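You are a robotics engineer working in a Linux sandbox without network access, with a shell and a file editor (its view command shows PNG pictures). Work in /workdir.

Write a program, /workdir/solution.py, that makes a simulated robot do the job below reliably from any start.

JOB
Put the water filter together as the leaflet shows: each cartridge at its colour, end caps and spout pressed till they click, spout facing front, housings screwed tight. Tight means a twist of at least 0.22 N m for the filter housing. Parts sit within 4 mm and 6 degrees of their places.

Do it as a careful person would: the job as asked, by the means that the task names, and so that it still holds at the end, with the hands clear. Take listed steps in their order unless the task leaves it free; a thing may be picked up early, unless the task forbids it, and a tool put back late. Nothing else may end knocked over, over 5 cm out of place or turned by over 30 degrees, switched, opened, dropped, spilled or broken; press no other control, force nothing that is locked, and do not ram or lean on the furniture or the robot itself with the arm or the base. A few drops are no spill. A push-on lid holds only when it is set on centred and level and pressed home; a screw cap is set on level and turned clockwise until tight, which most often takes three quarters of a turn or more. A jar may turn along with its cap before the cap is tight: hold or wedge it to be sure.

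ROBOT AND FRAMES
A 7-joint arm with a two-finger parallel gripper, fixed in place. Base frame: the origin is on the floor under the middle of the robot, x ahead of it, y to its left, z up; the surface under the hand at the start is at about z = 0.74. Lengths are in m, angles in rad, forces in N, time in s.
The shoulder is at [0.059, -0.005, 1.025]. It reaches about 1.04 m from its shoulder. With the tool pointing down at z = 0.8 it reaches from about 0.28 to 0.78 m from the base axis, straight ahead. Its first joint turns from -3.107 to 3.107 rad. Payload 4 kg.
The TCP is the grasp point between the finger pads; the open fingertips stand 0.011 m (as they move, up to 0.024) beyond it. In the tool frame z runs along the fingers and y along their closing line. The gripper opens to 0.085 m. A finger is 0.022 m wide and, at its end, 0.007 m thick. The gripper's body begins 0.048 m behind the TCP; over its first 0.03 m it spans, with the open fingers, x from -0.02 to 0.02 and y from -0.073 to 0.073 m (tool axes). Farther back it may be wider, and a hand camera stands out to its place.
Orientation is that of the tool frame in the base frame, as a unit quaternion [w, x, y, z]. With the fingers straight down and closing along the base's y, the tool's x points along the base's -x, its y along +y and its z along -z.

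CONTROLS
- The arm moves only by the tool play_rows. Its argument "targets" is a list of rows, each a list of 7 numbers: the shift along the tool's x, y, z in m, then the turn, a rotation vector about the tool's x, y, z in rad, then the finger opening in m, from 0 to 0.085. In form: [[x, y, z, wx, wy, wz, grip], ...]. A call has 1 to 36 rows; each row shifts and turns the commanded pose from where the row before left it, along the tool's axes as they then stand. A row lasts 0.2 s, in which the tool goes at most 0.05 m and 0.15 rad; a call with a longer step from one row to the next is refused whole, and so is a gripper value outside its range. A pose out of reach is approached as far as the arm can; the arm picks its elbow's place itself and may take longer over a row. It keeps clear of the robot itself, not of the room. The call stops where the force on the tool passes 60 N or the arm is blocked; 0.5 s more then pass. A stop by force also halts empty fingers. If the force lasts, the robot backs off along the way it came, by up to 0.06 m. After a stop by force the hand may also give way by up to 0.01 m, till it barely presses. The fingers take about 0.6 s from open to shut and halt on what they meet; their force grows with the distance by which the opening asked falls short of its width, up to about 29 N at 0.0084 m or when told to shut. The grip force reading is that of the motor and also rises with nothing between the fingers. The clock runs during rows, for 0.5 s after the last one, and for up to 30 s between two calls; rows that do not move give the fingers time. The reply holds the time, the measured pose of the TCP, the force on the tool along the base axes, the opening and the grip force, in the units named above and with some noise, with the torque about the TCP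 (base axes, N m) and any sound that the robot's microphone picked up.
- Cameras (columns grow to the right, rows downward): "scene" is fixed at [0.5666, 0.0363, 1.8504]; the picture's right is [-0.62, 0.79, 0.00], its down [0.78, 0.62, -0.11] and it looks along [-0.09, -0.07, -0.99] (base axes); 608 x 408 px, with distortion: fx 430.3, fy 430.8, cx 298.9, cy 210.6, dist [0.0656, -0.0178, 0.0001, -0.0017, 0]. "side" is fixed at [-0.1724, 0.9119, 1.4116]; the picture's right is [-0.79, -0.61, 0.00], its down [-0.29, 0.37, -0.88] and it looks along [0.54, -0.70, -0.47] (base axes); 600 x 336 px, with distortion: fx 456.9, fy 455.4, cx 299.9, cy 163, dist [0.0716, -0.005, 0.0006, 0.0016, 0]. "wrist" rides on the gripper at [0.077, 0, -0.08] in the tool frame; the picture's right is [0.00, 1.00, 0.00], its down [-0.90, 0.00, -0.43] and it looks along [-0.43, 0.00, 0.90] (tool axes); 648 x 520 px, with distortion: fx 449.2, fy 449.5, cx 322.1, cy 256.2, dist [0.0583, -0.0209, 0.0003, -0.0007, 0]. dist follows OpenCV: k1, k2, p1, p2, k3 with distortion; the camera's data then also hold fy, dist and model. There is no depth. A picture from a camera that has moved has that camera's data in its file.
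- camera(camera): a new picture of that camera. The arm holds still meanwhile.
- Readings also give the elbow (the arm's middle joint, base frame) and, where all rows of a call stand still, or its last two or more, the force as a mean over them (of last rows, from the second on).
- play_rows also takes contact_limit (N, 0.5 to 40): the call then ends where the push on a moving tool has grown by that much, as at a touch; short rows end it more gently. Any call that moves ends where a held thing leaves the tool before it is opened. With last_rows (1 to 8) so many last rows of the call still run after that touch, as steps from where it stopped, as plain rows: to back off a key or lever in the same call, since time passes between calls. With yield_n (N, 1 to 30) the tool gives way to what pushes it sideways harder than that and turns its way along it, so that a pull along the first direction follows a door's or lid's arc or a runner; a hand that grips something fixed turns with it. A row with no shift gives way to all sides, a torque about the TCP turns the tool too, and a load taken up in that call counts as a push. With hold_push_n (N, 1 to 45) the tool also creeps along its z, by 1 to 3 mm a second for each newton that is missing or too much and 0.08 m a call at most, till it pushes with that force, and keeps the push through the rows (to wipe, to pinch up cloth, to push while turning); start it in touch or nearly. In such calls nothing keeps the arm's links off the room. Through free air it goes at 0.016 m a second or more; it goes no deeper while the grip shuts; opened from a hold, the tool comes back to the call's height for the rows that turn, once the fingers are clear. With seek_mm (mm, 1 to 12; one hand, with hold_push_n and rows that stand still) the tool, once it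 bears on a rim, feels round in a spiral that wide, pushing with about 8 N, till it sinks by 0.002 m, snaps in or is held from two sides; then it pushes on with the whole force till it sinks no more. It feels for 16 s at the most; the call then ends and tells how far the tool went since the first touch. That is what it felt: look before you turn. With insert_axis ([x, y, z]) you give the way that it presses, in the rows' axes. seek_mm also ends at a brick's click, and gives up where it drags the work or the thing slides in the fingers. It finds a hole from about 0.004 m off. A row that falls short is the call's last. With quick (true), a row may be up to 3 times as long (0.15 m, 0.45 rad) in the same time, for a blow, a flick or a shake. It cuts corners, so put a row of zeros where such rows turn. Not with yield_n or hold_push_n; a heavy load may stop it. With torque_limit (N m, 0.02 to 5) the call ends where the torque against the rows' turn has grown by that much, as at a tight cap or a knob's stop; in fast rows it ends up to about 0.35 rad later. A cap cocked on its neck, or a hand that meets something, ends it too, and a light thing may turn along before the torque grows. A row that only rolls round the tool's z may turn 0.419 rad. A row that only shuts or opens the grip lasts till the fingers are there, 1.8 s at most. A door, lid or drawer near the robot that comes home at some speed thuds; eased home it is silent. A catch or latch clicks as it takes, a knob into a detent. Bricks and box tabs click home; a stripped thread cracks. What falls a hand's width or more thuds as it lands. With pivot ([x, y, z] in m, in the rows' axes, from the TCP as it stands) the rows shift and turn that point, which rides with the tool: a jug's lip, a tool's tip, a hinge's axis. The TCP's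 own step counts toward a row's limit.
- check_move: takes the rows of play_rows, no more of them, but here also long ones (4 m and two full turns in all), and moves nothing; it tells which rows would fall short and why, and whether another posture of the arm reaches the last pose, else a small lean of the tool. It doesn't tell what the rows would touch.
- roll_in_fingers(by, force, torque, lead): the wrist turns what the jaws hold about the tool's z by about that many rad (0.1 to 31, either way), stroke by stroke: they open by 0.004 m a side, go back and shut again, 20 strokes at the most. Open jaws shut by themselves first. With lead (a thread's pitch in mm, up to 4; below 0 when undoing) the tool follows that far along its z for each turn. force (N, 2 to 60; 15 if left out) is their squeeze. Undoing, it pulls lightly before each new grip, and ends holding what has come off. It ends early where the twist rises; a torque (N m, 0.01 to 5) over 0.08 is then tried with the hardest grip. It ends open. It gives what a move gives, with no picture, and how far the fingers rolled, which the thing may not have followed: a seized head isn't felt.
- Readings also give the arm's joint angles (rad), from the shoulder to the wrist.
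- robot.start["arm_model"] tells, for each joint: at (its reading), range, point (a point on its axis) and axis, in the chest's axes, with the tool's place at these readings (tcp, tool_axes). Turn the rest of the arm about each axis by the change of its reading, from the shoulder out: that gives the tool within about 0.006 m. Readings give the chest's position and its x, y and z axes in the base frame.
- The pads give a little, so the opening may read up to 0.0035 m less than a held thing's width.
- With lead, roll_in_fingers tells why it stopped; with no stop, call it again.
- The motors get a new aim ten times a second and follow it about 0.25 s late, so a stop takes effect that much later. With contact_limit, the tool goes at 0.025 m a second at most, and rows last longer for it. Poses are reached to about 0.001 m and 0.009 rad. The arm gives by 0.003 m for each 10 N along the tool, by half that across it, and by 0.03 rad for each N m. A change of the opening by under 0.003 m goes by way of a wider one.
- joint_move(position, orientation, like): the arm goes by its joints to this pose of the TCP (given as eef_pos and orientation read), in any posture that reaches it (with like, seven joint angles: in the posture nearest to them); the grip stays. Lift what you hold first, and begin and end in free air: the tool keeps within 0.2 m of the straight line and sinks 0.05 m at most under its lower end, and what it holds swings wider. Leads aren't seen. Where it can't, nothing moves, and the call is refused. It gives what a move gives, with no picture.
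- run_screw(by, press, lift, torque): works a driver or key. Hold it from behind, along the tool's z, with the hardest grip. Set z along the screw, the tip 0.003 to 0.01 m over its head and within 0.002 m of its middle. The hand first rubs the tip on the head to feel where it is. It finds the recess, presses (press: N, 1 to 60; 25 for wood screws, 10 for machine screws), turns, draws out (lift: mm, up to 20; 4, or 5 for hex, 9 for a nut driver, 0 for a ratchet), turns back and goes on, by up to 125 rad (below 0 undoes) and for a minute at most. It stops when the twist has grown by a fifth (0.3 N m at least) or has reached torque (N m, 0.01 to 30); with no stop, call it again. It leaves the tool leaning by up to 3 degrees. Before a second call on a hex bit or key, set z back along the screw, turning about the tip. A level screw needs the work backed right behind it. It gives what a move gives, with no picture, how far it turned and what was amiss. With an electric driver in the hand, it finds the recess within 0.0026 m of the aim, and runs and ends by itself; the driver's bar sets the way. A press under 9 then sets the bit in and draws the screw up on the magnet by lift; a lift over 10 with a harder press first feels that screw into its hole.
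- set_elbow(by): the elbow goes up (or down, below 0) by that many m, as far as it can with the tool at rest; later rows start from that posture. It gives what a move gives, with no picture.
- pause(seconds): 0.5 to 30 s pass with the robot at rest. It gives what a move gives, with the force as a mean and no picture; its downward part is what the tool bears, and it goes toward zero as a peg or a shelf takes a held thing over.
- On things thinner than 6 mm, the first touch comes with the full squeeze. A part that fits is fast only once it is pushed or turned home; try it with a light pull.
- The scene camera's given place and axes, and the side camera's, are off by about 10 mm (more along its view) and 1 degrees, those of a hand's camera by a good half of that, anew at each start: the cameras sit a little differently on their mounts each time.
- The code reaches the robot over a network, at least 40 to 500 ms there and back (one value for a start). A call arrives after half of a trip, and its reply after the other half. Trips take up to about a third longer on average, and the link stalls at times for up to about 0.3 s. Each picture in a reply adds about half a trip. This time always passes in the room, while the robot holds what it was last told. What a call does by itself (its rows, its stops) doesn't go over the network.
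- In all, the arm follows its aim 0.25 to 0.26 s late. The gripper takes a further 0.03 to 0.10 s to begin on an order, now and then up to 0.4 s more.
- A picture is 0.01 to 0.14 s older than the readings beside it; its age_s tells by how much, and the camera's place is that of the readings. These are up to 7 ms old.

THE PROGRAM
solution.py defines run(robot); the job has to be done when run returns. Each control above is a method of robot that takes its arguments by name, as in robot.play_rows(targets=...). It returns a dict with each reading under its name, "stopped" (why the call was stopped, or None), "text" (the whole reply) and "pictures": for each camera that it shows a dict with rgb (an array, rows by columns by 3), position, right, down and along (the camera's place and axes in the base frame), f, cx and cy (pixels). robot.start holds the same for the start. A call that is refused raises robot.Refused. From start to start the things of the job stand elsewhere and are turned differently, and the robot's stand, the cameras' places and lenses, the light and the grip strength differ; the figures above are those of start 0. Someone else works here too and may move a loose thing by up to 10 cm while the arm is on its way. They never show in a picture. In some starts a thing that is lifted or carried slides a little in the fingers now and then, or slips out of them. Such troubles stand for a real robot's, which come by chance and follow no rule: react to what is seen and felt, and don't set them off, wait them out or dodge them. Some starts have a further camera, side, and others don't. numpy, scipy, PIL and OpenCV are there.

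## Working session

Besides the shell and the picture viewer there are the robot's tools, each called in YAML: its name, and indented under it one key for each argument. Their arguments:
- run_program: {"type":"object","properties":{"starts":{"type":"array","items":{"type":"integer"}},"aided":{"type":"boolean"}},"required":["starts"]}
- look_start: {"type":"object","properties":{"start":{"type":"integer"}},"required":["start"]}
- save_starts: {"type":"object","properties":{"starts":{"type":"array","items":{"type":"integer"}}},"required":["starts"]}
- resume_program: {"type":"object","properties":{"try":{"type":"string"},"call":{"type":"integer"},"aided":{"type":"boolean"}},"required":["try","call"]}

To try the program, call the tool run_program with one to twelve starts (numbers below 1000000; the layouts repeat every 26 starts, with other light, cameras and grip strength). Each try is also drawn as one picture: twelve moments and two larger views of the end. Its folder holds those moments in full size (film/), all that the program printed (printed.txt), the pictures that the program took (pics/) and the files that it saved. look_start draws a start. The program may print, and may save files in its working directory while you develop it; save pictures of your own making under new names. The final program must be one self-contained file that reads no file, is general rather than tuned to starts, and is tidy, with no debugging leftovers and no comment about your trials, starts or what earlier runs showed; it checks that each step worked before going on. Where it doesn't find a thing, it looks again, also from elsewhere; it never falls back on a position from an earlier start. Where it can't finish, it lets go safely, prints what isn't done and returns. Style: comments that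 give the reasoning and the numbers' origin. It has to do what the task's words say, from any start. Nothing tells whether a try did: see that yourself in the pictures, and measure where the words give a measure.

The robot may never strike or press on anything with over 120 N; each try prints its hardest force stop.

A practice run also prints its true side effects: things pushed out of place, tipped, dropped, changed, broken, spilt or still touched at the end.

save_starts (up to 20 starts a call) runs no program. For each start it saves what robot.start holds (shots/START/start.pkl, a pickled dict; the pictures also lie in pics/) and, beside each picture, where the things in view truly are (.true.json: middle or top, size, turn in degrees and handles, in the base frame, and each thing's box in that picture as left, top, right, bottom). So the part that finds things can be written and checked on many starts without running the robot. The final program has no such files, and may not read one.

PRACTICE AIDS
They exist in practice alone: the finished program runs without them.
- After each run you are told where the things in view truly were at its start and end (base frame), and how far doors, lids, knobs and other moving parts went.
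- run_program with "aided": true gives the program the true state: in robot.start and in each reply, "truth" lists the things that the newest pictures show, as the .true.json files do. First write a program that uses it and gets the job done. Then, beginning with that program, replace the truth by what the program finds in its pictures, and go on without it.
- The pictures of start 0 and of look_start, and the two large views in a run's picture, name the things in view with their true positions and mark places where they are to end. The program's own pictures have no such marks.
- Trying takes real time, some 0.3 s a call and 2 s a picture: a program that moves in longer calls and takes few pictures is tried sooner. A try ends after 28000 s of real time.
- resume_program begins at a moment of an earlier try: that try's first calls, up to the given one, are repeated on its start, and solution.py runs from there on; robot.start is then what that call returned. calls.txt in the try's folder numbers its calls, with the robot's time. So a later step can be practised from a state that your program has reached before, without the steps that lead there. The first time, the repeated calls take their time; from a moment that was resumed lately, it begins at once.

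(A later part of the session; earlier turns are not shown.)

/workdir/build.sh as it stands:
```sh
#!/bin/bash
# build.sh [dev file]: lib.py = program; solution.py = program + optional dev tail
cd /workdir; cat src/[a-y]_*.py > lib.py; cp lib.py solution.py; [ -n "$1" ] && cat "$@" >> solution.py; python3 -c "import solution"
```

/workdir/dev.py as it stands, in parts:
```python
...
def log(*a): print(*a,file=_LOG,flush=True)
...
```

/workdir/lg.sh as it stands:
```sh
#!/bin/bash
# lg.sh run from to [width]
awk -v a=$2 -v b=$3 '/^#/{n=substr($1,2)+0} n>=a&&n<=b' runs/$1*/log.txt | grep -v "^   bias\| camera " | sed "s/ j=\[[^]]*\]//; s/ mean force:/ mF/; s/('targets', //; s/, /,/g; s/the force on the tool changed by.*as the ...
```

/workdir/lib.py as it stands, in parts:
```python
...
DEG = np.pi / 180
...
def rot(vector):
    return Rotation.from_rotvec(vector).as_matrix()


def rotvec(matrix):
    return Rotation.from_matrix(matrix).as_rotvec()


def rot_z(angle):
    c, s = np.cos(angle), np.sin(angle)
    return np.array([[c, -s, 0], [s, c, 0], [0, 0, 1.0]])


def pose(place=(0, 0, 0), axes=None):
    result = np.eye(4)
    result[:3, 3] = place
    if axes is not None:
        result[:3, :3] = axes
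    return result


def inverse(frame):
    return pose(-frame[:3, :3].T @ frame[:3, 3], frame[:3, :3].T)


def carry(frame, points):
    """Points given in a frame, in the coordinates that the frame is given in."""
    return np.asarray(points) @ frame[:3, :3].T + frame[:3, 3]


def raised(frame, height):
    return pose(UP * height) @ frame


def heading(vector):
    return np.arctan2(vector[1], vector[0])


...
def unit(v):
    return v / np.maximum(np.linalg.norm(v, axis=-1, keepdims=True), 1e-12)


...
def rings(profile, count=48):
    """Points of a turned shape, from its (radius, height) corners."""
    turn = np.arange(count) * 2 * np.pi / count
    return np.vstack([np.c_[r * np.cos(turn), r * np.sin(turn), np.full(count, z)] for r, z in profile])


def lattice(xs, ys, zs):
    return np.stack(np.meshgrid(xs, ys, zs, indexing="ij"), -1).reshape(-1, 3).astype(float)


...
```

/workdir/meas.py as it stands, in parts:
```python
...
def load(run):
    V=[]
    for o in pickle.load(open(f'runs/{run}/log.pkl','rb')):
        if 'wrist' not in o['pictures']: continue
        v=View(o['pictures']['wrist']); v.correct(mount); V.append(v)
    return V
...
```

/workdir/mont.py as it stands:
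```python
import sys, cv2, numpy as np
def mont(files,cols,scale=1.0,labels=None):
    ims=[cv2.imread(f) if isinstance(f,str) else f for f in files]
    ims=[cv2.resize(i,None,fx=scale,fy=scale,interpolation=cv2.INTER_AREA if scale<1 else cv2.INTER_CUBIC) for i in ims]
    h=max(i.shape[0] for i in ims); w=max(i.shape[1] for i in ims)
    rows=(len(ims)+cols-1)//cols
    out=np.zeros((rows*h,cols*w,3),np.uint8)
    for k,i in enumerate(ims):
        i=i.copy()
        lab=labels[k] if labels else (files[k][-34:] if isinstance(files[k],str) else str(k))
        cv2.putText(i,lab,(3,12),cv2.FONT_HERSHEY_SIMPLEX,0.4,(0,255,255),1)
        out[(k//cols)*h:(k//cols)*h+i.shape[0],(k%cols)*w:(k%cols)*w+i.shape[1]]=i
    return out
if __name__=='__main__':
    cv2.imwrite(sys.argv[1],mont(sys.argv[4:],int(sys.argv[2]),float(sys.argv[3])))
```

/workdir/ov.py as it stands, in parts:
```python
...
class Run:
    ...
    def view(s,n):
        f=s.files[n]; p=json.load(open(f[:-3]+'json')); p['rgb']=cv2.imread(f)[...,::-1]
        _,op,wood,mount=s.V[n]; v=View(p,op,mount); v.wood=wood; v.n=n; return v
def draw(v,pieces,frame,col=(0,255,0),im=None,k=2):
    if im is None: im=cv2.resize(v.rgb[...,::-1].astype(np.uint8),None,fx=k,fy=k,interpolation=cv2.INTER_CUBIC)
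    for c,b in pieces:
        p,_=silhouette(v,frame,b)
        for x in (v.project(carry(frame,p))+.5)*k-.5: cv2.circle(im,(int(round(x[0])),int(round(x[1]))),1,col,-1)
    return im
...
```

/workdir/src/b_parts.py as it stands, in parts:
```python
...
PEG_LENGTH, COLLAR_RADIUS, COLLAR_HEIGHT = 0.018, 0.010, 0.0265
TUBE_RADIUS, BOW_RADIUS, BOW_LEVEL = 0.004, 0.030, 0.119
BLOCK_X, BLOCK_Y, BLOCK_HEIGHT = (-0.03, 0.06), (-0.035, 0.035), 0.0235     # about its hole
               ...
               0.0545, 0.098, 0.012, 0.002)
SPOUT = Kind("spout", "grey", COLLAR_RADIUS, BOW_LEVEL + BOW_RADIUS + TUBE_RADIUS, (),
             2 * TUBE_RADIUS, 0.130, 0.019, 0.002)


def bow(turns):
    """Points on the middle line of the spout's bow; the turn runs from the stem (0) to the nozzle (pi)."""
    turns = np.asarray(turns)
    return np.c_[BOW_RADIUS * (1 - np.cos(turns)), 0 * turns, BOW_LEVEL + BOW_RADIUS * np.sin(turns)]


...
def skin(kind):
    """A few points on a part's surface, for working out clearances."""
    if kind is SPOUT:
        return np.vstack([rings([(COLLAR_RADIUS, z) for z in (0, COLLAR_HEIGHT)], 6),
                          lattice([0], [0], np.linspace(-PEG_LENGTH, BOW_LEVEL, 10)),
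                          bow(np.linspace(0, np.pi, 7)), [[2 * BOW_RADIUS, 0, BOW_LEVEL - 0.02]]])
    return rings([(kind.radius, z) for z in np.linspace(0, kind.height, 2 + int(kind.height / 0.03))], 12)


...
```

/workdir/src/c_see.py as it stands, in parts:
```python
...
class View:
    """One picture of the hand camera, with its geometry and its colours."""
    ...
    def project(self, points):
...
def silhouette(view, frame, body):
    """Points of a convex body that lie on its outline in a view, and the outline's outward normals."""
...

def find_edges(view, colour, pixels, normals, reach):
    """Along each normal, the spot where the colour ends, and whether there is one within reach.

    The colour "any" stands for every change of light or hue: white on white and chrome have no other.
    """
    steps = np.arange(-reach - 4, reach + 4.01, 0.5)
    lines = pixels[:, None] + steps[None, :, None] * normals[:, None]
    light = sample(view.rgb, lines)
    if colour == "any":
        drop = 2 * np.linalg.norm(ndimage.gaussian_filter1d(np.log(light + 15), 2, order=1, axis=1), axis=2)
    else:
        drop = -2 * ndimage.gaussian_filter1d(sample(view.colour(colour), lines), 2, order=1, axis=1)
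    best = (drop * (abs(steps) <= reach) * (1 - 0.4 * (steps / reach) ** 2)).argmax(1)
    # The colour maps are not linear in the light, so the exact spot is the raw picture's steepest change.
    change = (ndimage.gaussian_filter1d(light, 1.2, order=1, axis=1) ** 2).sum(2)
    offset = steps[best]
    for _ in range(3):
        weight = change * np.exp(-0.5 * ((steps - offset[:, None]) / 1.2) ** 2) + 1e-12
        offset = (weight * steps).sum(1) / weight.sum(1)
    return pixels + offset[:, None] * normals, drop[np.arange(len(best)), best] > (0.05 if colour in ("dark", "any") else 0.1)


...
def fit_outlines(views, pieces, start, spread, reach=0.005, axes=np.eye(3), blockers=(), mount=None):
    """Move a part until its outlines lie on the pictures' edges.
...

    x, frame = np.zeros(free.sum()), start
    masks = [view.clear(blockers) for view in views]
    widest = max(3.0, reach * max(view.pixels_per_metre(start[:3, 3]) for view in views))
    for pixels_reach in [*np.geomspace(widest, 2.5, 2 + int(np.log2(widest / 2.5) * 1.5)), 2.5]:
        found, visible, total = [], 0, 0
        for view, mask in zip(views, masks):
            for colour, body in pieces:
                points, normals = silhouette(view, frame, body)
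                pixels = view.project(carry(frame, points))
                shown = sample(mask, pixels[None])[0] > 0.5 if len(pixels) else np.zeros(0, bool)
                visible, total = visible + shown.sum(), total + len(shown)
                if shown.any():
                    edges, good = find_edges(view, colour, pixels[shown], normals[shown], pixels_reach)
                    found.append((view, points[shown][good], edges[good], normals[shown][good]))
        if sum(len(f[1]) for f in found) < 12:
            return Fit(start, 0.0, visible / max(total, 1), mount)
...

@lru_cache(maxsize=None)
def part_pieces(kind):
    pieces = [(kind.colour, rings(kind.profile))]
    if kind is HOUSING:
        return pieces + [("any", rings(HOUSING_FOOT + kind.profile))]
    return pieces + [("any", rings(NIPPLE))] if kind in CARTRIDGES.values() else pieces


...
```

```bash
cd /workdir; cat runs/010*/printed.txt; sed -i 's/cut -c1-${4:-400}/cut -c1-${4:-700}/' lg.sh; ./lg.sh 010 314 400 | grep -v "^   seat\|^   off seat"; grep "^   seat" runs/010*/log.txt | tr '\n' ';'
```

```text
#314 429.5  move<travel<pick 10 p=[446.3,-179.2,879.7] F=[0.8,0.2,-0.1] M=[-0.01,-0.05,0.0] w=75.1/0  OFF [-0.6,-0.1,-0.6]
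   fit 0 fit_standing<still_there blue q=0.64 seen=1.00 at=[448.1,-178.1,740.0] d=[0.8,0.3,0.0] r=[0.0,0.0,0.0] 
#316 430.8  move<travel<pick 1 p=[448.1,-178.4,880.1] F=[0.6,0.2,-0.6] M=[0.02,0.01,-0.02] w=75.1/0  OFF [0.9,-0.2,0.1]
   fit 1 fit_standing<still_there blue q=0.67 seen=1.00 at=[448.0,-178.1,740.0] d=[-0.0,-0.1,0.0] r=[0.0,0.0,0.0] 
#318 434.2  feel<pick [12),('contact_limit',4)] p=[447.8,-178.4,846.4] F=[-0.1,-0.3,0.1] M=[0.01,0.02,-0.02] w=75.1/0  OFF [-0.0,0.1,0.2]
#319 435.8  hold_still<set_fingers<pick 1 p=[447.6,-178.4,846.2] F=[0.5,0.9,0.4] M=[-0.01,-0.01,-0.01] w=55.7/36 mF [-0.15,0.11,0.1] OFF [-0.2,0.1,0.0]
#320 437.3  move<pick 4 p=[447.5,-178.5,866.2] F=[-0.2,-0.1,-1.0] M=[-0.01,0.02,-0.02] w=55.7/36  OFF [-0.3,0.0,0.0]
   fit 2 check_hold<pick blue q=0.66 seen=0.77 at=[448.7,-178.3,759.9] d=[0.3,-0.4,0.3] r=[0.12,0.3,-0.0] 
#322 439.9  move<travel<line_up 6 p=[446.9,-177.7,1002.0] F=[0.2,0.4,-1.1] M=[0.01,0.0,0.0] w=55.7/36  OFF [-0.8,0.8,0.8]
#323 443.8  move<travel<line_up 16 p=[585.0,157.6,1000.8] F=[-0.3,0.1,-0.8] M=[0.01,-0.04,-0.02] w=54.5/35  OFF [0.5,0.2,-0.4]
#324 444.8  move<travel<line_up 1 p=[585.2,157.4,983.3] F=[-0.2,0.0,0.0] M=[0.0,-0.02,-0.01] w=54.5/34  OFF [0.7,0.0,0.3]
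   fit 3 check_hold<line_up blue q=0.72 seen=0.75 at=[587.0,157.9,873.4] d=[1.5,-0.1,3.4] r=[-0.11,0.75,-0.0] 
   fit 4 fit_base<line_up grey q=0.99 seen=0.53 at=[577.7,70.3,768.0] d=[0.5,0.2,0.0] r=[0.0,0.0,0.03] 
#326 446.3  move<line_up 2 p=[584.1,157.5,976.3] F=[0.2,0.2,-1.0] M=[-0.01,-0.03,0.02] w=54.5/34  OFF [-0.4,-0.1,-0.2]
#327 452.2  feel [26),('contact_limit',4)] p=[585.0,157.5,898.7] F=[0.7,-0.6,-0.7] M=[0.0,0.02,-0.01] w=54.5/35  OFF [0.5,-0.1,-0.8] OFF seat
   fit 5 check_hold<run blue q=0.65 seen=0.75 at=[586.9,157.9,789.1] d=[1.6,-0.3,3.4] r=[0.01,0.81,-0.0] 
#329 454.1  feel [8),('contact_limit',4)] p=[584.5,157.2,891.2] F=[0.5,-0.3,-0.2] M=[-0.01,0.0,0.0] w=54.5/34 stopped in row 4: TOUCH OFF [-0.0,-0.5,0.0] OFF seat
   fit 6 check_hold<run blue q=0.68 seen=0.75 at=[585.9,158.2,781.8] d=[1.0,-0.5,3.4] r=[0.14,0.51,0.0] 
=== checkpoint housing on neck call 330
#331 504.0 roll_in_fingers  [('by',12),('force',20),('torque',0.3),('lead',3)] p=[584.7,156.6,885.5] F=[-0.2,-0.2,0.1] M=[0.01,-0.03,-0.01] w=69.2/0 mF [0.29,0.11,-0.18] | fingers rolled: 12.008 | strokes: 5 OFF seat
#333 505.9  hold_still<set_fingers 1 p=[584.6,156.7,885.6] F=[0.2,0.6,0.1] M=[0.04,-0.03,-0.03] w=55.2/36 mF [-0.09,-0.09,0.3] OFF [-0.1,0.1,0.1]
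#334 506.8   1 p=[584.6,156.7,885.6] F=[-0.1,-0.6,0.4] M=[0.01,0.03,0.01] w=55.2/37  OFF [-0.1,0.1,0.1] OFF seat
#335 507.6   1 p=[584.6,156.7,885.6] F=[-0.4,-0.3,-0.6] M=[0.0,0.0,0.0] w=55.2/37  OFF [-0.1,0.1,0.1] OFF seat
#336 508.5   1 p=[584.5,156.7,885.6] F=[0.5,0.5,-0.4] M=[0.02,0.01,0.03] w=55.2/37  OFF [-0.2,0.1,0.1] OFF seat
#337 509.4   1 p=[584.5,156.7,885.5] F=[0.1,1.1,-0.4] M=[0.01,0.02,0.02] w=55.2/37  OFF [-0.2,0.1,0.0] OFF seat
#338 510.5  hold_still<set_fingers<let_go 1 p=[584.5,156.7,885.6] F=[-0.2,-0.1,-0.6] M=[0.02,0.01,-0.02] w=65.2/0 mF [0.09,0.22,0.4] OFF [-0.0,-0.0,0.1]
#339 511.8  move<let_go 3 p=[584.3,156.5,913.9] F=[0.4,0.7,0.5] M=[0.04,-0.03,-0.03] w=65.2/0  OFF [-0.2,-0.3,0.3]
   fit 7 fit_standing<let_go blue q=0.38 seen=1.00 at=[586.3,159.1,773.0] d=[1.3,1.4,0.0] r=[0.0,0.0,0.0] 
=== checkpoint housing call 340
#341 520.6  move<travel<pick 34 p=[561.0,-169.7,911.4] F=[1.0,-0.5,-0.2] M=[0.0,-0.03,0.01] w=74.3/0  OFF [-1.2,0.3,1.3]
   fit 8 fit_standing<still_there blue q=0.71 seen=1.00 at=[561.6,-169.8,740.0] d=[0.4,-0.1,0.0] r=[0.0,0.0,0.0] 
#343 522.1  move<travel<pick 2 p=[559.6,-169.4,880.8] F=[0.7,-0.1,0.3] M=[0.01,0.02,-0.01] w=74.3/0  OFF [-1.6,1.0,0.9]
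   fit 9 fit_standing<still_there blue q=0.72 seen=1.00 at=[561.6,-169.8,740.0] d=[-0.0,0.1,0.0] r=[0.0,0.0,0.0] 
#345 525.5  feel<pick [12),('contact_limit',4)] p=[561.4,-170.6,847.6] F=[-0.5,0.0,-0.5] M=[-0.03,-0.02,-0.02] w=74.3/0  OFF [0.0,-0.5,1.6]
#346 527.3  hold_still<set_fingers<pick 1 p=[561.4,-170.7,847.5] F=[-0.1,0.1,0.5] M=[-0.03,0.02,-0.01] w=55.6/37 mF [0.14,-0.31,-0.01] OFF [0.0,-0.6,1.5]
#347 528.8  move<pick 4 p=[561.2,-170.4,867.5] F=[0.3,-0.5,-1.2] M=[-0.02,-0.01,0.03] w=55.6/36  OFF [-0.2,-0.3,1.5]
   fit 10 check_hold<pick blue q=0.66 seen=0.77 at=[561.3,-170.2,759.5] d=[0.2,0.1,0.3] r=[0.13,0.38,0.0] 
#349 531.4  move<travel<line_up 6 p=[561.2,-170.3,1002.8] F=[0.2,-0.6,0.2] M=[0.0,-0.02,-0.01] w=55.6/37  OFF [-0.1,-0.1,1.5]
#350 535.1  move<travel<line_up 15 p=[577.1,69.8,1002.1] F=[0.3,0.6,-0.6] M=[0.0,-0.04,0.0] w=55.6/36  OFF [-0.5,0.1,0.8]
#351 536.0  move<travel<line_up 1 p=[577.5,70.2,984.2] F=[0.2,0.1,0.1] M=[0.03,0.0,0.03] w=55.6/36  OFF [-0.1,0.5,-0.6]
   fit 11 check_hold<line_up blue q=0.69 seen=0.77 at=[577.6,70.6,876.3] d=[0.3,0.0,0.2] r=[0.14,0.43,-0.0] 
   fit 12 fit_base<line_up grey q=0.99 seen=0.30 at=[577.5,70.5,768.0] d=[0.2,0.4,0.0] r=[0.0,0.0,0.02] 
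#353 537.6  move<line_up 3 p=[577.2,69.3,977.2] F=[-0.6,0.0,-0.7] M=[0.01,0.02,0.02] w=55.6/37  OFF [-0.2,-0.2,-0.5]
#354 543.6  feel [26),('contact_limit',4)] p=[577.1,69.8,899.9] F=[0.1,0.0,-0.6] M=[-0.01,-0.01,-0.02] w=55.6/36  OFF [-0.3,0.3,-0.8] OFF seat
   fit 13 check_hold<run blue q=0.66 seen=0.77 at=[577.7,70.3,792.1] d=[0.7,0.0,0.1] r=[0.15,0.61,-0.0] 
#356 545.7  feel [8),('contact_limit',4)] p=[577.5,69.9,889.6] F=[0.3,0.2,0.4] M=[0.02,0.0,0.03] w=55.6/37 stopped in row 5: TOUCH OFF [0.2,0.3,0.0] OFF seat
   fit 14 check_hold<run blue q=0.66 seen=0.77 at=[577.9,70.7,781.7] d=[0.5,-0.1,0.2] r=[0.21,0.53,0.0] 
=== checkpoint housing on neck call 357
#358 547.6   4 p=[576.0,69.9,890.1] F=[-6.2,0.2,0.0] M=[-0.1,0.01,-0.53] w=54.8/36  OFF [-2.0,0.4,0.5] OFF seat
#359 549.1   [4),('torque_limit',0.1)] p=[575.9,69.9,889.7] F=[-5.8,-0.6,-0.1] M=[0.02,-0.03,0.01] w=54.8/35  OFF [-1.6,0.5,0.5] OFF seat
#360 550.7   [4),('torque_limit',0.1)] p=[575.9,70.0,889.4] F=[-3.8,-0.2,1.3] M=[0.04,-0.1,0.08] w=54.8/35  OFF [-1.2,0.2,0.6] OFF seat
#361 552.2   [4),('torque_limit',0.1)] p=[575.9,70.0,889.0] F=[-4.0,0.0,0.4] M=[-0.3,-0.08,0.01] w=54.8/35  OFF [-1.2,-0.3,0.6] OFF seat
#362 553.7  hold_still<set_fingers 1 p=[575.9,70.1,889.0] F=[-0.6,-0.8,-0.3] M=[-0.03,0.03,0.03] w=66.3/0 mF [-0.11,0.06,-0.1] OFF [-1.2,-0.2,0.6]
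#363 556.5   6 p=[578.3,69.7,889.2] F=[0.2,0.1,0.0] M=[-0.01,-0.03,0.04] w=66.3/0  OFF [0.3,0.2,0.8]
#364 558.3  hold_still<set_fingers 1 p=[576.5,68.7,888.1] F=[-5.9,-1.6,1.5] M=[0.02,-0.04,0.03] w=54.8/36 mF [-4.1,-1.54,1.13] OFF [-1.5,-0.8,-0.3]
#365 559.8   [4),('torque_limit',0.1)] p=[574.9,68.7,888.0] F=[-6.9,-1.3,1.8] M=[0.06,-0.16,0.01] w=54.8/37  OFF [-2.6,-0.7,0.0] OFF seat
#366 561.3   [4),('torque_limit',0.1)] p=[574.5,69.7,887.4] F=[-5.8,-1.0,1.7] M=[0.0,-0.17,0.04] w=54.8/36  OFF [-2.7,-0.1,-0.2] OFF seat
#367 562.8   [4),('torque_limit',0.1)] p=[574.7,70.8,887.2] F=[-5.4,0.7,1.7] M=[-0.25,-0.07,0.07] w=54.8/36  OFF [-2.4,0.5,0.0] OFF seat
#368 564.3  hold_still<set_fingers 1 p=[574.6,70.8,887.2] F=[-0.4,-0.6,0.4] M=[-0.02,-0.01,-0.02] w=66.5/0 mF [0.07,-0.09,-0.01] OFF [-2.5,0.5,0.0]
#369 567.2   6 p=[578.3,70.2,887.9] F=[0.6,0.4,-0.4] M=[0.0,0.02,-0.01] w=66.5/0  OFF [0.3,0.7,0.7]
#370 568.8  hold_still<set_fingers 1 p=[576.0,69.7,887.9] F=[-4.4,-0.3,2.4] M=[0.02,0.18,-0.04] w=55.1/37 mF [-3.8,-0.81,1.97] OFF [-2.0,0.2,0.7]
#371 570.3   [4),('torque_limit',0.1)] p=[575.5,69.7,887.5] F=[-8.2,-2.5,3.3] M=[-0.01,-0.06,0.02] w=55.1/36  OFF [-2.0,0.3,0.7] OFF seat
#372 572.0   [4),('torque_limit',0.1)] p=[575.3,69.7,887.1] F=[-4.3,0.4,1.2] M=[-0.01,-0.06,0.05] w=55.1/37  OFF [-1.9,-0.1,0.7] OFF seat
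#373 573.4   [4),('torque_limit',0.1)] p=[575.4,70.2,886.7] F=[-5.1,-0.7,3.5] M=[-0.02,0.11,0.07] w=55.1/37  OFF [-1.7,-0.1,0.7] OFF seat
#374 574.9  hold_still<set_fingers 1 p=[575.3,70.2,886.8] F=[-0.2,-0.4,0.2] M=[0.02,0.0,0.02] w=66.2/0 mF [0.51,0.09,-0.17] OFF [-1.8,-0.1,0.8]
#375 577.8   6 p=[578.9,70.0,886.4] F=[0.0,-0.3,0.3] M=[0.01,-0.03,-0.01] w=66.2/0  OFF [0.9,0.5,0.4]
#376 579.5  hold_still<set_fingers 1 p=[576.3,69.2,886.1] F=[-4.0,-1.6,0.3] M=[-0.02,0.12,-0.03] w=55.4/36 mF [-3.7,-1.41,1.18] OFF [-1.7,-0.3,0.1]
#377 581.0   [4),('torque_limit',0.1)] p=[575.5,69.0,885.7] F=[-6.1,-1.9,0.1] M=[0.0,-0.16,0.05] w=55.4/36  OFF [-2.0,-0.4,0.1] OFF seat
#378 582.5   [4),('torque_limit',0.1)] p=[575.0,69.5,885.3] F=[-5.5,-0.5,1.4] M=[-0.01,0.15,0.01] w=55.4/37  OFF [-2.2,-0.3,0.1] OFF seat
#379 584.0   [4),('torque_limit',0.1)] p=[575.1,70.4,884.8] F=[-5.9,-0.3,2.2] M=[0.09,0.12,0.04] w=55.4/37  OFF [-2.0,0.1,0.0] OFF seat
#380 585.5  hold_still<set_fingers 1 p=[575.1,70.3,884.9] F=[0.5,0.6,-0.1] M=[0.01,0.01,-0.01] w=65.5/0 mF [-0.05,0.16,-0.19] OFF [-2.0,0.0,0.1]
#381 588.6   6 p=[578.6,70.3,884.4] F=[-0.1,0.3,0.2] M=[0.0,-0.04,-0.04] w=65.5/0  OFF [0.6,0.8,-0.4]
#382 590.1  hold_still<set_fingers 1 p=[576.4,69.5,885.2] F=[-7.2,-1.8,1.9] M=[0.03,0.07,0.02] w=55.9/37 mF [-5.67,-1.59,1.34] OFF [-1.6,-0.0,0.4]
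#383 593.9   [15),('torque_limit',0.25)] p=[576.2,69.4,885.0] F=[-7.0,-3.2,1.4] M=[0.07,-0.12,0.05] w=55.9/36  OFF [-0.0,-0.0,-0.2] OFF seat
#384 597.6   [15),('torque_limit',0.25)] p=[575.9,69.5,884.9] F=[-8.3,-2.1,1.3] M=[0.04,-0.12,0.06] w=55.9/36  OFF [-0.1,0.1,-0.1] OFF seat
#385 601.2   [15),('torque_limit',0.25)] p=[575.5,69.3,884.6] F=[-8.5,-1.4,2.0] M=[-0.01,-0.04,0.04] w=55.9/36  OFF [-0.2,-0.2,-0.3] OFF seat
#386 602.6  hold_still 3 p=[575.6,69.3,884.6] F=[-7.4,-1.8,1.5] M=[-0.07,-0.04,0.0] w=55.9/36 mF [-7.68,-1.95,1.48] OFF [0.1,-0.0,0.0] OFF seat
#387 604.1  hold_still<set_fingers<let_go 1 p=[575.5,69.3,884.7] F=[-1.1,0.1,0.0] M=[0.01,0.02,0.01] w=64.7/0 mF [-0.31,0.19,0.01] OFF [-0.0,-0.0,0.1]
#388 605.4  move<let_go 3 p=[578.8,70.1,914.6] F=[-0.5,0.9,-0.3] M=[-0.01,0.03,0.0] w=64.7/0  OFF [3.1,0.8,1.1]
   fit 15 fit_standing<let_go blue q=0.30 seen=1.00 at=[575.1,69.1,773.0] d=[-2.2,-1.0,0.0] r=[0.0,0.0,0.0] 
=== checkpoint housing call 389
   seat [0.4, -0.1, 19.2] yaw 0.70;   seat [-0.2, -0.7, 11.9] yaw 0.70;   seat [0.3, -1.8, 6.5] yaw -1.88;   seat [-0.0, -0.5, 6.1] yaw -1.90;   seat [0.0, -0.7, 6.1] yaw -1.91;   seat [-0.1, -0.7, 6.1] yaw -1.93;   seat [-0.0, -0.7, 6.0] yaw -1.96;   seat [-0.4, 0.2, 19.2] yaw 0.96;   seat [0.2, -0.0, 8.9] yaw 0.96;   seat [-1.8, 0.1, 9.4] yaw 2.15;   seat [-1.5, 0.3, 9.0] yaw 1.37;   seat [-0.9, 0.1, 8.7] yaw 0.57;   seat [-1.1, -0.2, 8.3] yaw -0.23;   seat [-2.3, -1.1, 7.3] yaw 1.36;   seat [-2.5, -0.4, 6.7] yaw 0.56;   seat [-2.7, 0.7, 6.5] yaw -0.24;   seat [-2.2, -0.1, 6.8] yaw 1.36;   seat [-2.6, -0.3, 6.4] yaw 0.56;   seat [-2.2, 0.9, 6.0] yaw -0.24;   seat [-2.3, -0.6, 5.0] yaw 1.36;   seat [-3.2, -0.4, 4.6] yaw 0.56;   seat [-3.1, 1.4, 4.1] yaw -0.24;   seat [-1.8, -0.6, 4.3] yaw 1.86;   seat [-2.2, -0.6, 4.2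] yaw 1.56;   seat [-2.8, -0.8, 3.9] yaw 1.25;   seat [-2.8, -1.1, 3.9] yaw 1.25;
```

```bash
cd /workdir
python3 - <<'E'
s=open('src/c_see.py').read()
s=s.replace('''def find_edges(''','''def tube_sides(view, frame, line):
    """The same for the spout's tube, given by its middle line."""
    eye = carry(inverse(frame), view.place)
    side = TUBE_RADIUS * unit(np.cross(np.gradient(line, axis=0), line - eye))
    middles = np.vstack([line, line])
    points = middles + np.vstack([side, -side])
    return points, unit(view.project(carry(frame, points)) - view.project(carry(frame, middles)))


def find_edges(''',1)
s=s.replace("points, normals = silhouette(view, frame, body)","points, normals = (tube_sides if body is TUBE else silhouette)(view, frame, body)")
s=s.replace('''    pieces = [(kind.colour, rings(kind.profile))]
''','''    if kind is SPOUT:
        return [("any", rings(kind.profile)), ("any", TUBE)]
    pieces = [(kind.colour, rings(kind.profile))]
''')
open('src/c_see.py','w').write(s)
s=open('src/b_parts.py').read()
s=s.replace('''BOW_LEVEL + BOW_RADIUS + TUBE_RADIUS, (),
''','''BOW_LEVEL + BOW_RADIUS + TUBE_RADIUS,
             ((COLLAR_RADIUS, 0), (COLLAR_RADIUS, COLLAR_HEIGHT - 0.001), (COLLAR_RADIUS - 0.001, COLLAR_HEIGHT)),
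''')
s=s.replace('''@lru_cache(maxsize=None)
def skin''','''TUBE = np.vstack([lattice([0], [0], np.arange(COLLAR_HEIGHT + 0.002, BOW_LEVEL, 0.002)), bow(np.linspace(0, np.pi, 48)),
                  lattice([2 * BOW_RADIUS], [0], BOW_LEVEL - np.arange(0.002, NOZZLE_LENGTH, 0.002))])


@lru_cache(maxsize=None)
def skin''')
s=s.replace("TUBE_RADIUS, BOW_RADIUS, BOW_LEVEL = 0.004, 0.030, 0.119","TUBE_RADIUS, BOW_RADIUS, BOW_LEVEL, NOZZLE_LENGTH = 0.004, 0.030, 0.119, 0.016")
open('src/b_parts.py','w').write(s)
s=open('ov.py').read()
s=s.replace("p,_=silhouette(v,frame,b)","p,_=(tube_sides if b.shape==TUBE.shape else silhouette)(v,frame,b)")
open('ov.py','w').write(s)
E
./build.sh; cat > t10.py <<'E'
from ov import *
np.set_printoptions(precision=2,suppress=True,linewidth=200)
M=pickle.load(open('runs/006_start1/log.pkl','rb')); base,mount=pickle.load(open('s1.pkl','rb'))
V=[View(M[i]['pictures']['wrist'],.085,mount) for i in range(11,17)]
blk=pose([.732,-.342,.74],rot_z(148*DEG))
R=.002
block=[('any',np.vstack([lattice(np.array(BLOCK_X)+[cx,-cx],np.array(BLOCK_Y)+[cy,-cy],[cz,BLOCK_HEIGHT-cz]) for cx,cy,cz in R*(1-unit(lattice([0,1,2],[0,1,2],[0,1,2])[1:]))]))]
ims=[]
for vs in [V]+[[v] for v in V]:
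    b=fit_outlines(vs,block,blk,[.004,.004,0,0,0,.06],.005)
    S=raised(b.pose,BLOCK_HEIGHT)@pose(axes=rot([0,2*DEG,0]))
    f=fit_outlines(vs,part_pieces(SPOUT),S,[.0007,.0007,.0003,.02,.02,.04],.004,axes=b.pose[:3,:3])
    print('block',round(b.quality,2),b.pose[:2,3]*1000,round(heading(b.pose[:,0])/DEG,1),'spout',round(f.quality,2),f.pose[:3,3]*1000,(inverse(b.pose)@f.pose)[:3,3]*1000,rotvec((inverse(b.pose)@f.pose)[:3,:3])/DEG)
    if len(vs)==1:
        im=draw(vs[0],part_pieces(SPOUT),f.pose); im=draw(vs[0],block,b.pose,(255,0,255),im); c=vs[0].project(carry(f.pose,[.02,0,.07]))*2
        ims.append(cv2.getRectSubPix(im,(520,640),(float(c[0]),float(c[1]))))
cv2.imwrite('v/a.png',mont(ims,3,1))
E
python3 t10.py
```

```text
block 0.94 [ 731.   -343.84] 144.5 spout 0.59 [ 731.09 -343.9   762.95] [-0.11  0.   22.95] [-0.05  1.48 -0.25]
block 0.94 [ 731.05 -344.03] 144.5 spout 0.55 [ 736.5  -351.03  742.46] [-8.5   2.53  2.46] [ 0.21  6.77 -1.75]
block 0.95 [ 730.36 -343.58] 144.5 spout 0.56 [ 730.94 -343.48  763.47] [-0.41 -0.42 23.47] [-0.64  7.32 -1.69]
block 0.95 [ 731.   -343.92] 144.3 spout 0.67 [ 733.48 -354.79  744.51] [-8.36  7.37  4.51] [-1.84 -0.94  4.21]
block 0.96 [ 730.79 -343.52] 144.4 spout 0.59 [ 733.24 -343.62  759.03] [-2.05 -1.35 19.03] [ 0.01  0.74 -1.1 ]
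block 0.93 [ 731.08 -343.62] 144.5 spout 0.68 [ 730.71 -343.85  763.59] [ 0.18  0.4  23.59] [0.03 1.28 0.31]
block 0.93 [ 731.36 -343.66] 144.5 spout 0.69 [ 730.96 -344.12  763.66] [ 0.06  0.6  23.66] [-0.19  1.54 -0.5 ]
```

View /workdir/v/a.png

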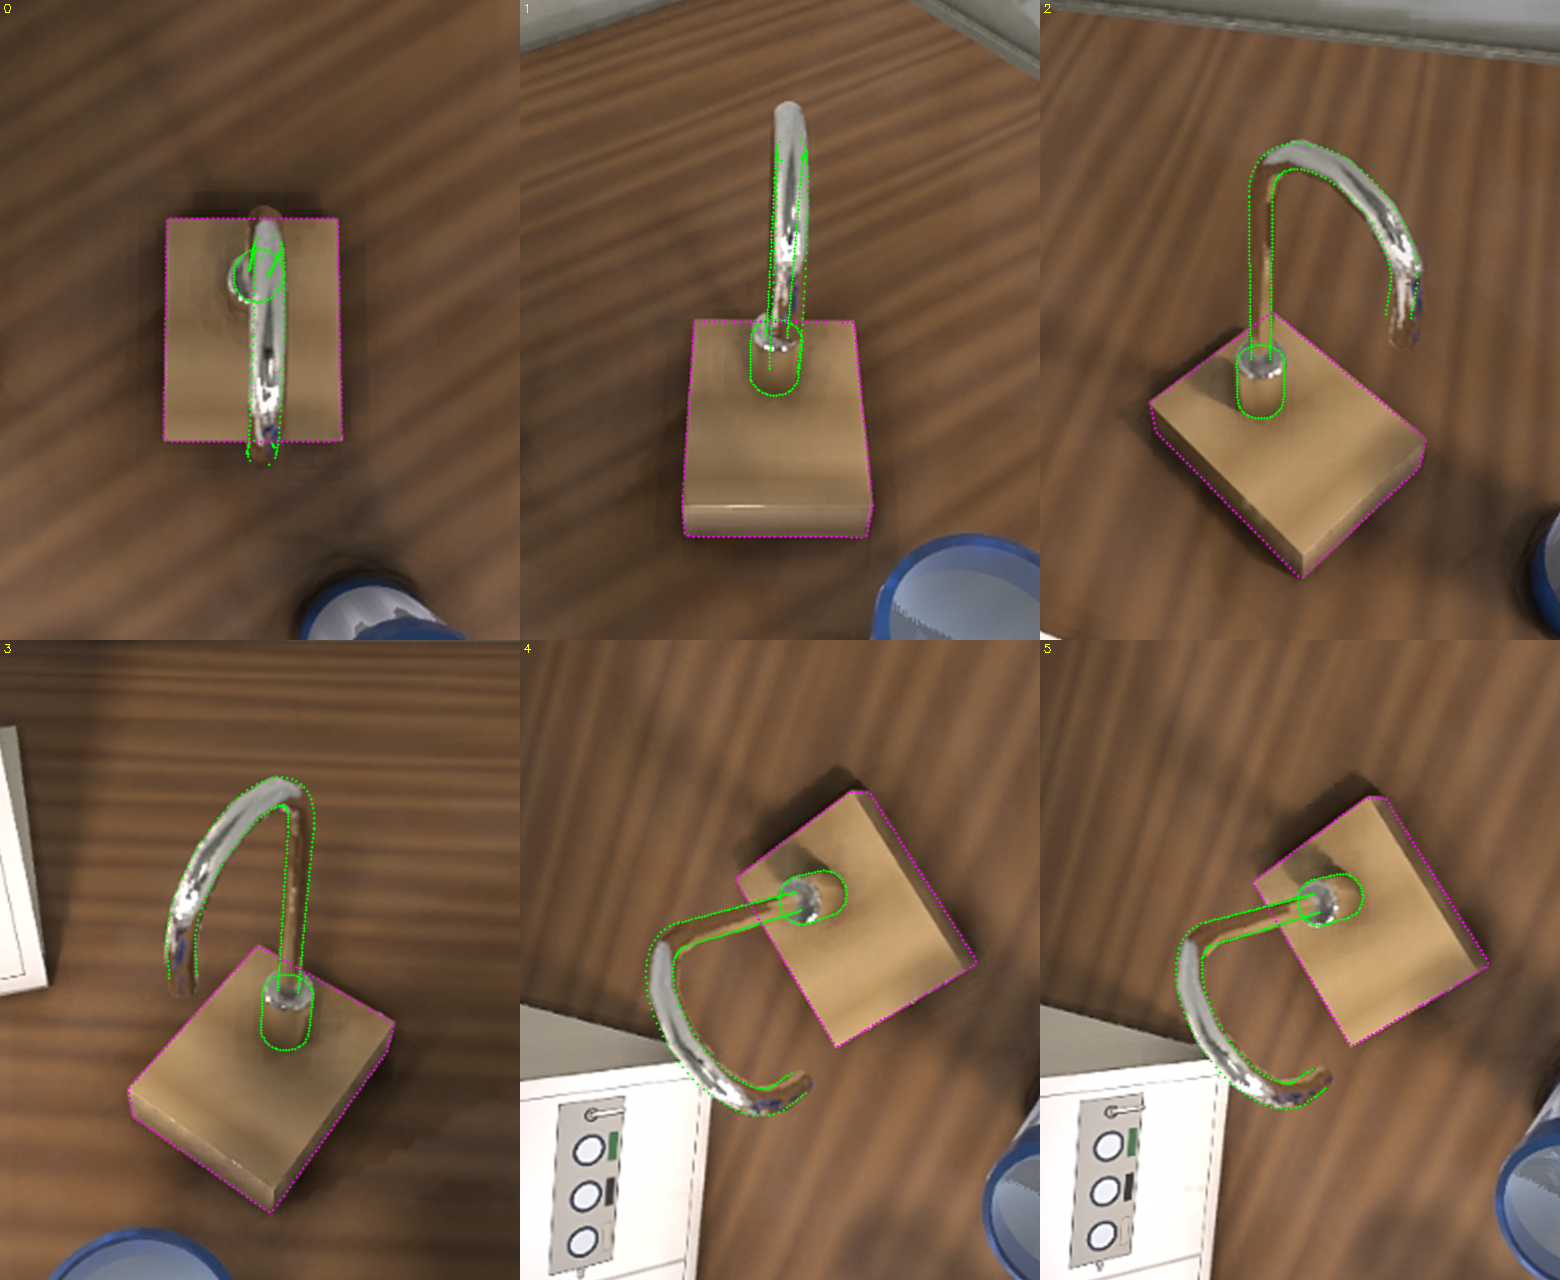

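```bash
cd /workdir; ls; wc -l src/*; cat build.sh dev.py
```

```text
build.sh
cal1.py
cal_cam.pkl
cal_eef.pkl
col1.py
col2.py
dev.py
ex_lib.py
exp.py
lay.py
lg.sh
lib.py
log.txt
meas.py
mont.py
ov.py
pics
prof.py
rng.py
runs
s1.pkl
shots
solution.py
src
start0
t1.py
t10.py
t2.py
t3.py
t4.py
t5.py
t6.py
t7.py
t8.py
t9.py
tr.py
v
  104 src/a_geo.py
  116 src/b_parts.py
  313 src/c_see.py
  167 src/d_room.py
   90 src/e_arm.py
  112 src/f_bench.py
  198 src/g_job.py
 1100 total
#!/bin/bash
# build.sh [dev file]: lib.py = program; solution.py = program + optional dev tail
cd /workdir; cat src/[a-y]_*.py > lib.py; cp lib.py solution.py; [ -n "$1" ] && cat "$@" >> solution.py; python3 -c "import solution"


# ======== dev
import pickle, re, time, sys, os
_LOG=open('log.txt','w'); _FITS=[]; _VIEWS=[]
def log(*a): print(*a,file=_LOG,flush=True)
def mm(v): return np.round(np.asarray(v)*1000,1).tolist()
class Rec:
    def __init__(s,r,n0=0): s.r=r; s.start=r.start; s.Refused=r.Refused; s.n=n0; s.t=r.start.get('time_s',0)
    def __getattr__(s,name):
        def f(**k):
            o=getattr(s.r,name)(**k); s.n+=1
            fr=sys._getframe(1); ch=[]
            while fr and len(ch)<7:
                if fr.f_code.co_name not in('call','follow','_f','_l','run','f','<module>','<listcomp>'): ch.append(fr.f_code.co_name)
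                if fr.f_code.co_name=='run': break
                fr=fr.f_back
            ch='<'.join(ch[:3])
            if name=='camera': log('#%d camera %s'%(s.n,ch)); return o
            s.t=o['time_s']
            ex=[l for l in o['text'].split('\n') if not l.startswith(('chest','elbow','joints allow','time_s','eef_pos','orientation','force:','moment:','width','gripper_force','joint angles'))]
            kk={a:(len(b) if a=='targets' else b) for a,b in k.items() if a not in('like','orientation','position')}
            log('#%d %.1f %s %s %s p=%s F=%s M=%s w=%.1f/%.0f j=%s %s'%(s.n,s.t,name if name!='play_rows' else '',ch,list(kk.items()) if len(kk)>1 or name!='play_rows' else kk['targets'],mm(o['eef_pos']),o['force'],o['moment'],o['width']*1000,o['gripper_force'],np.round(o['joint angles'],1).tolist(),' | '.join(ex)))
            return o
        return f
_REC=[None]
_follow=Arm.follow
def _f(self,poses,**o):
    r=_follow(self,poses,**o); d=inverse(self.aim)@self.reading
    log('   off',mm((self.reading-self.aim)[:3,3]),mm(rotvec(d[:3,:3]))); return r
Arm.follow=_f
_look=Arm.look
def _l(self):
    v=_look(self); v.n=_REC[0].n; _VIEWS.append((v.n,v.opening,v.wood,self.mount)); log('   bias',mm(self.bias[:3,3]),mm(rotvec(self.bias[:3,:3]))); return v
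Arm.look=_l
_fit=fit_outlines
def fit_outlines(views,pieces,start,spread,reach=0.005,axes=np.eye(3),blockers=(),mount=None):
    f=_fit(views,pieces,start,spread,reach,axes,blockers,mount)
    fr=sys._getframe(1); who=[]
    while fr and len(who)<2:
        if not fr.f_code.co_name.startswith('<'): who.append(fr.f_code.co_name)
        fr=fr.f_back
    if 'find_standing' not in who:
        log('   fit %d %s %s q=%.2f seen=%.2f at=%s d=%s r=%s'%(len(_FITS),'<'.join(who),pieces[0][0],f.quality,f.seen,mm(f.pose[:3,3]),mm(axes.T@(f.pose-start)[:3,3]),np.round(axes.T@rotvec(f.pose[:3,:3]@start[:3,:3].T)/DEG,2).tolist()), mm(f.mount) if mount is not None else '')
        _FITS.append(dict(views=[v.n for v in views],pieces=pieces,start=start,spread=spread,reach=reach,axes=axes,blockers=blockers,fit=f.pose))
    return f
_KINDS={k.name:k for k in (GASKET,CAP,HOUSING,SPOUT,*CARTRIDGES.values())}
class _P(pickle.Pickler):
    def persistent_id(s,o):
        if isinstance(o,Kind): return o.name
        if isinstance(o,Rec): return 'robot'
        if isinstance(o,type) and o.__name__ in('Job','Arm','Bench','Part','Solid','View','Fit'): return 'cls:'+o.__name__
class _U(pickle.Unpickler):
    def persistent_load(s,i): return _REC[0] if i=='robot' else globals()[i[4:]] if i.startswith('cls:') else _KINDS[i]
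def save(job,tag):
    r=job.arm.reply; job.arm.reply=None
    with open('ck_%d.pkl'%_REC[0].n,'wb') as f: _P(f).dump(job)
    job.arm.reply=r; log('=== checkpoint',tag,'call',_REC[0].n); dump()
def dump(): pickle.dump((_VIEWS,_FITS),open('fits.pkl','wb'))
def restore(robot,path):
    rec=_REC[0]=Rec(robot,int(re.search(r'ck_(\d+)',path).group(1)))
    job=_U(open(path,'rb')).load(); job.arm.reply=robot.start
    if 'eef_pos' not in robot.start: job.arm.reply=rec.play_rows(targets=[[0,0,0,0,0,0,float(job.arm.opening)]])
    return job
```

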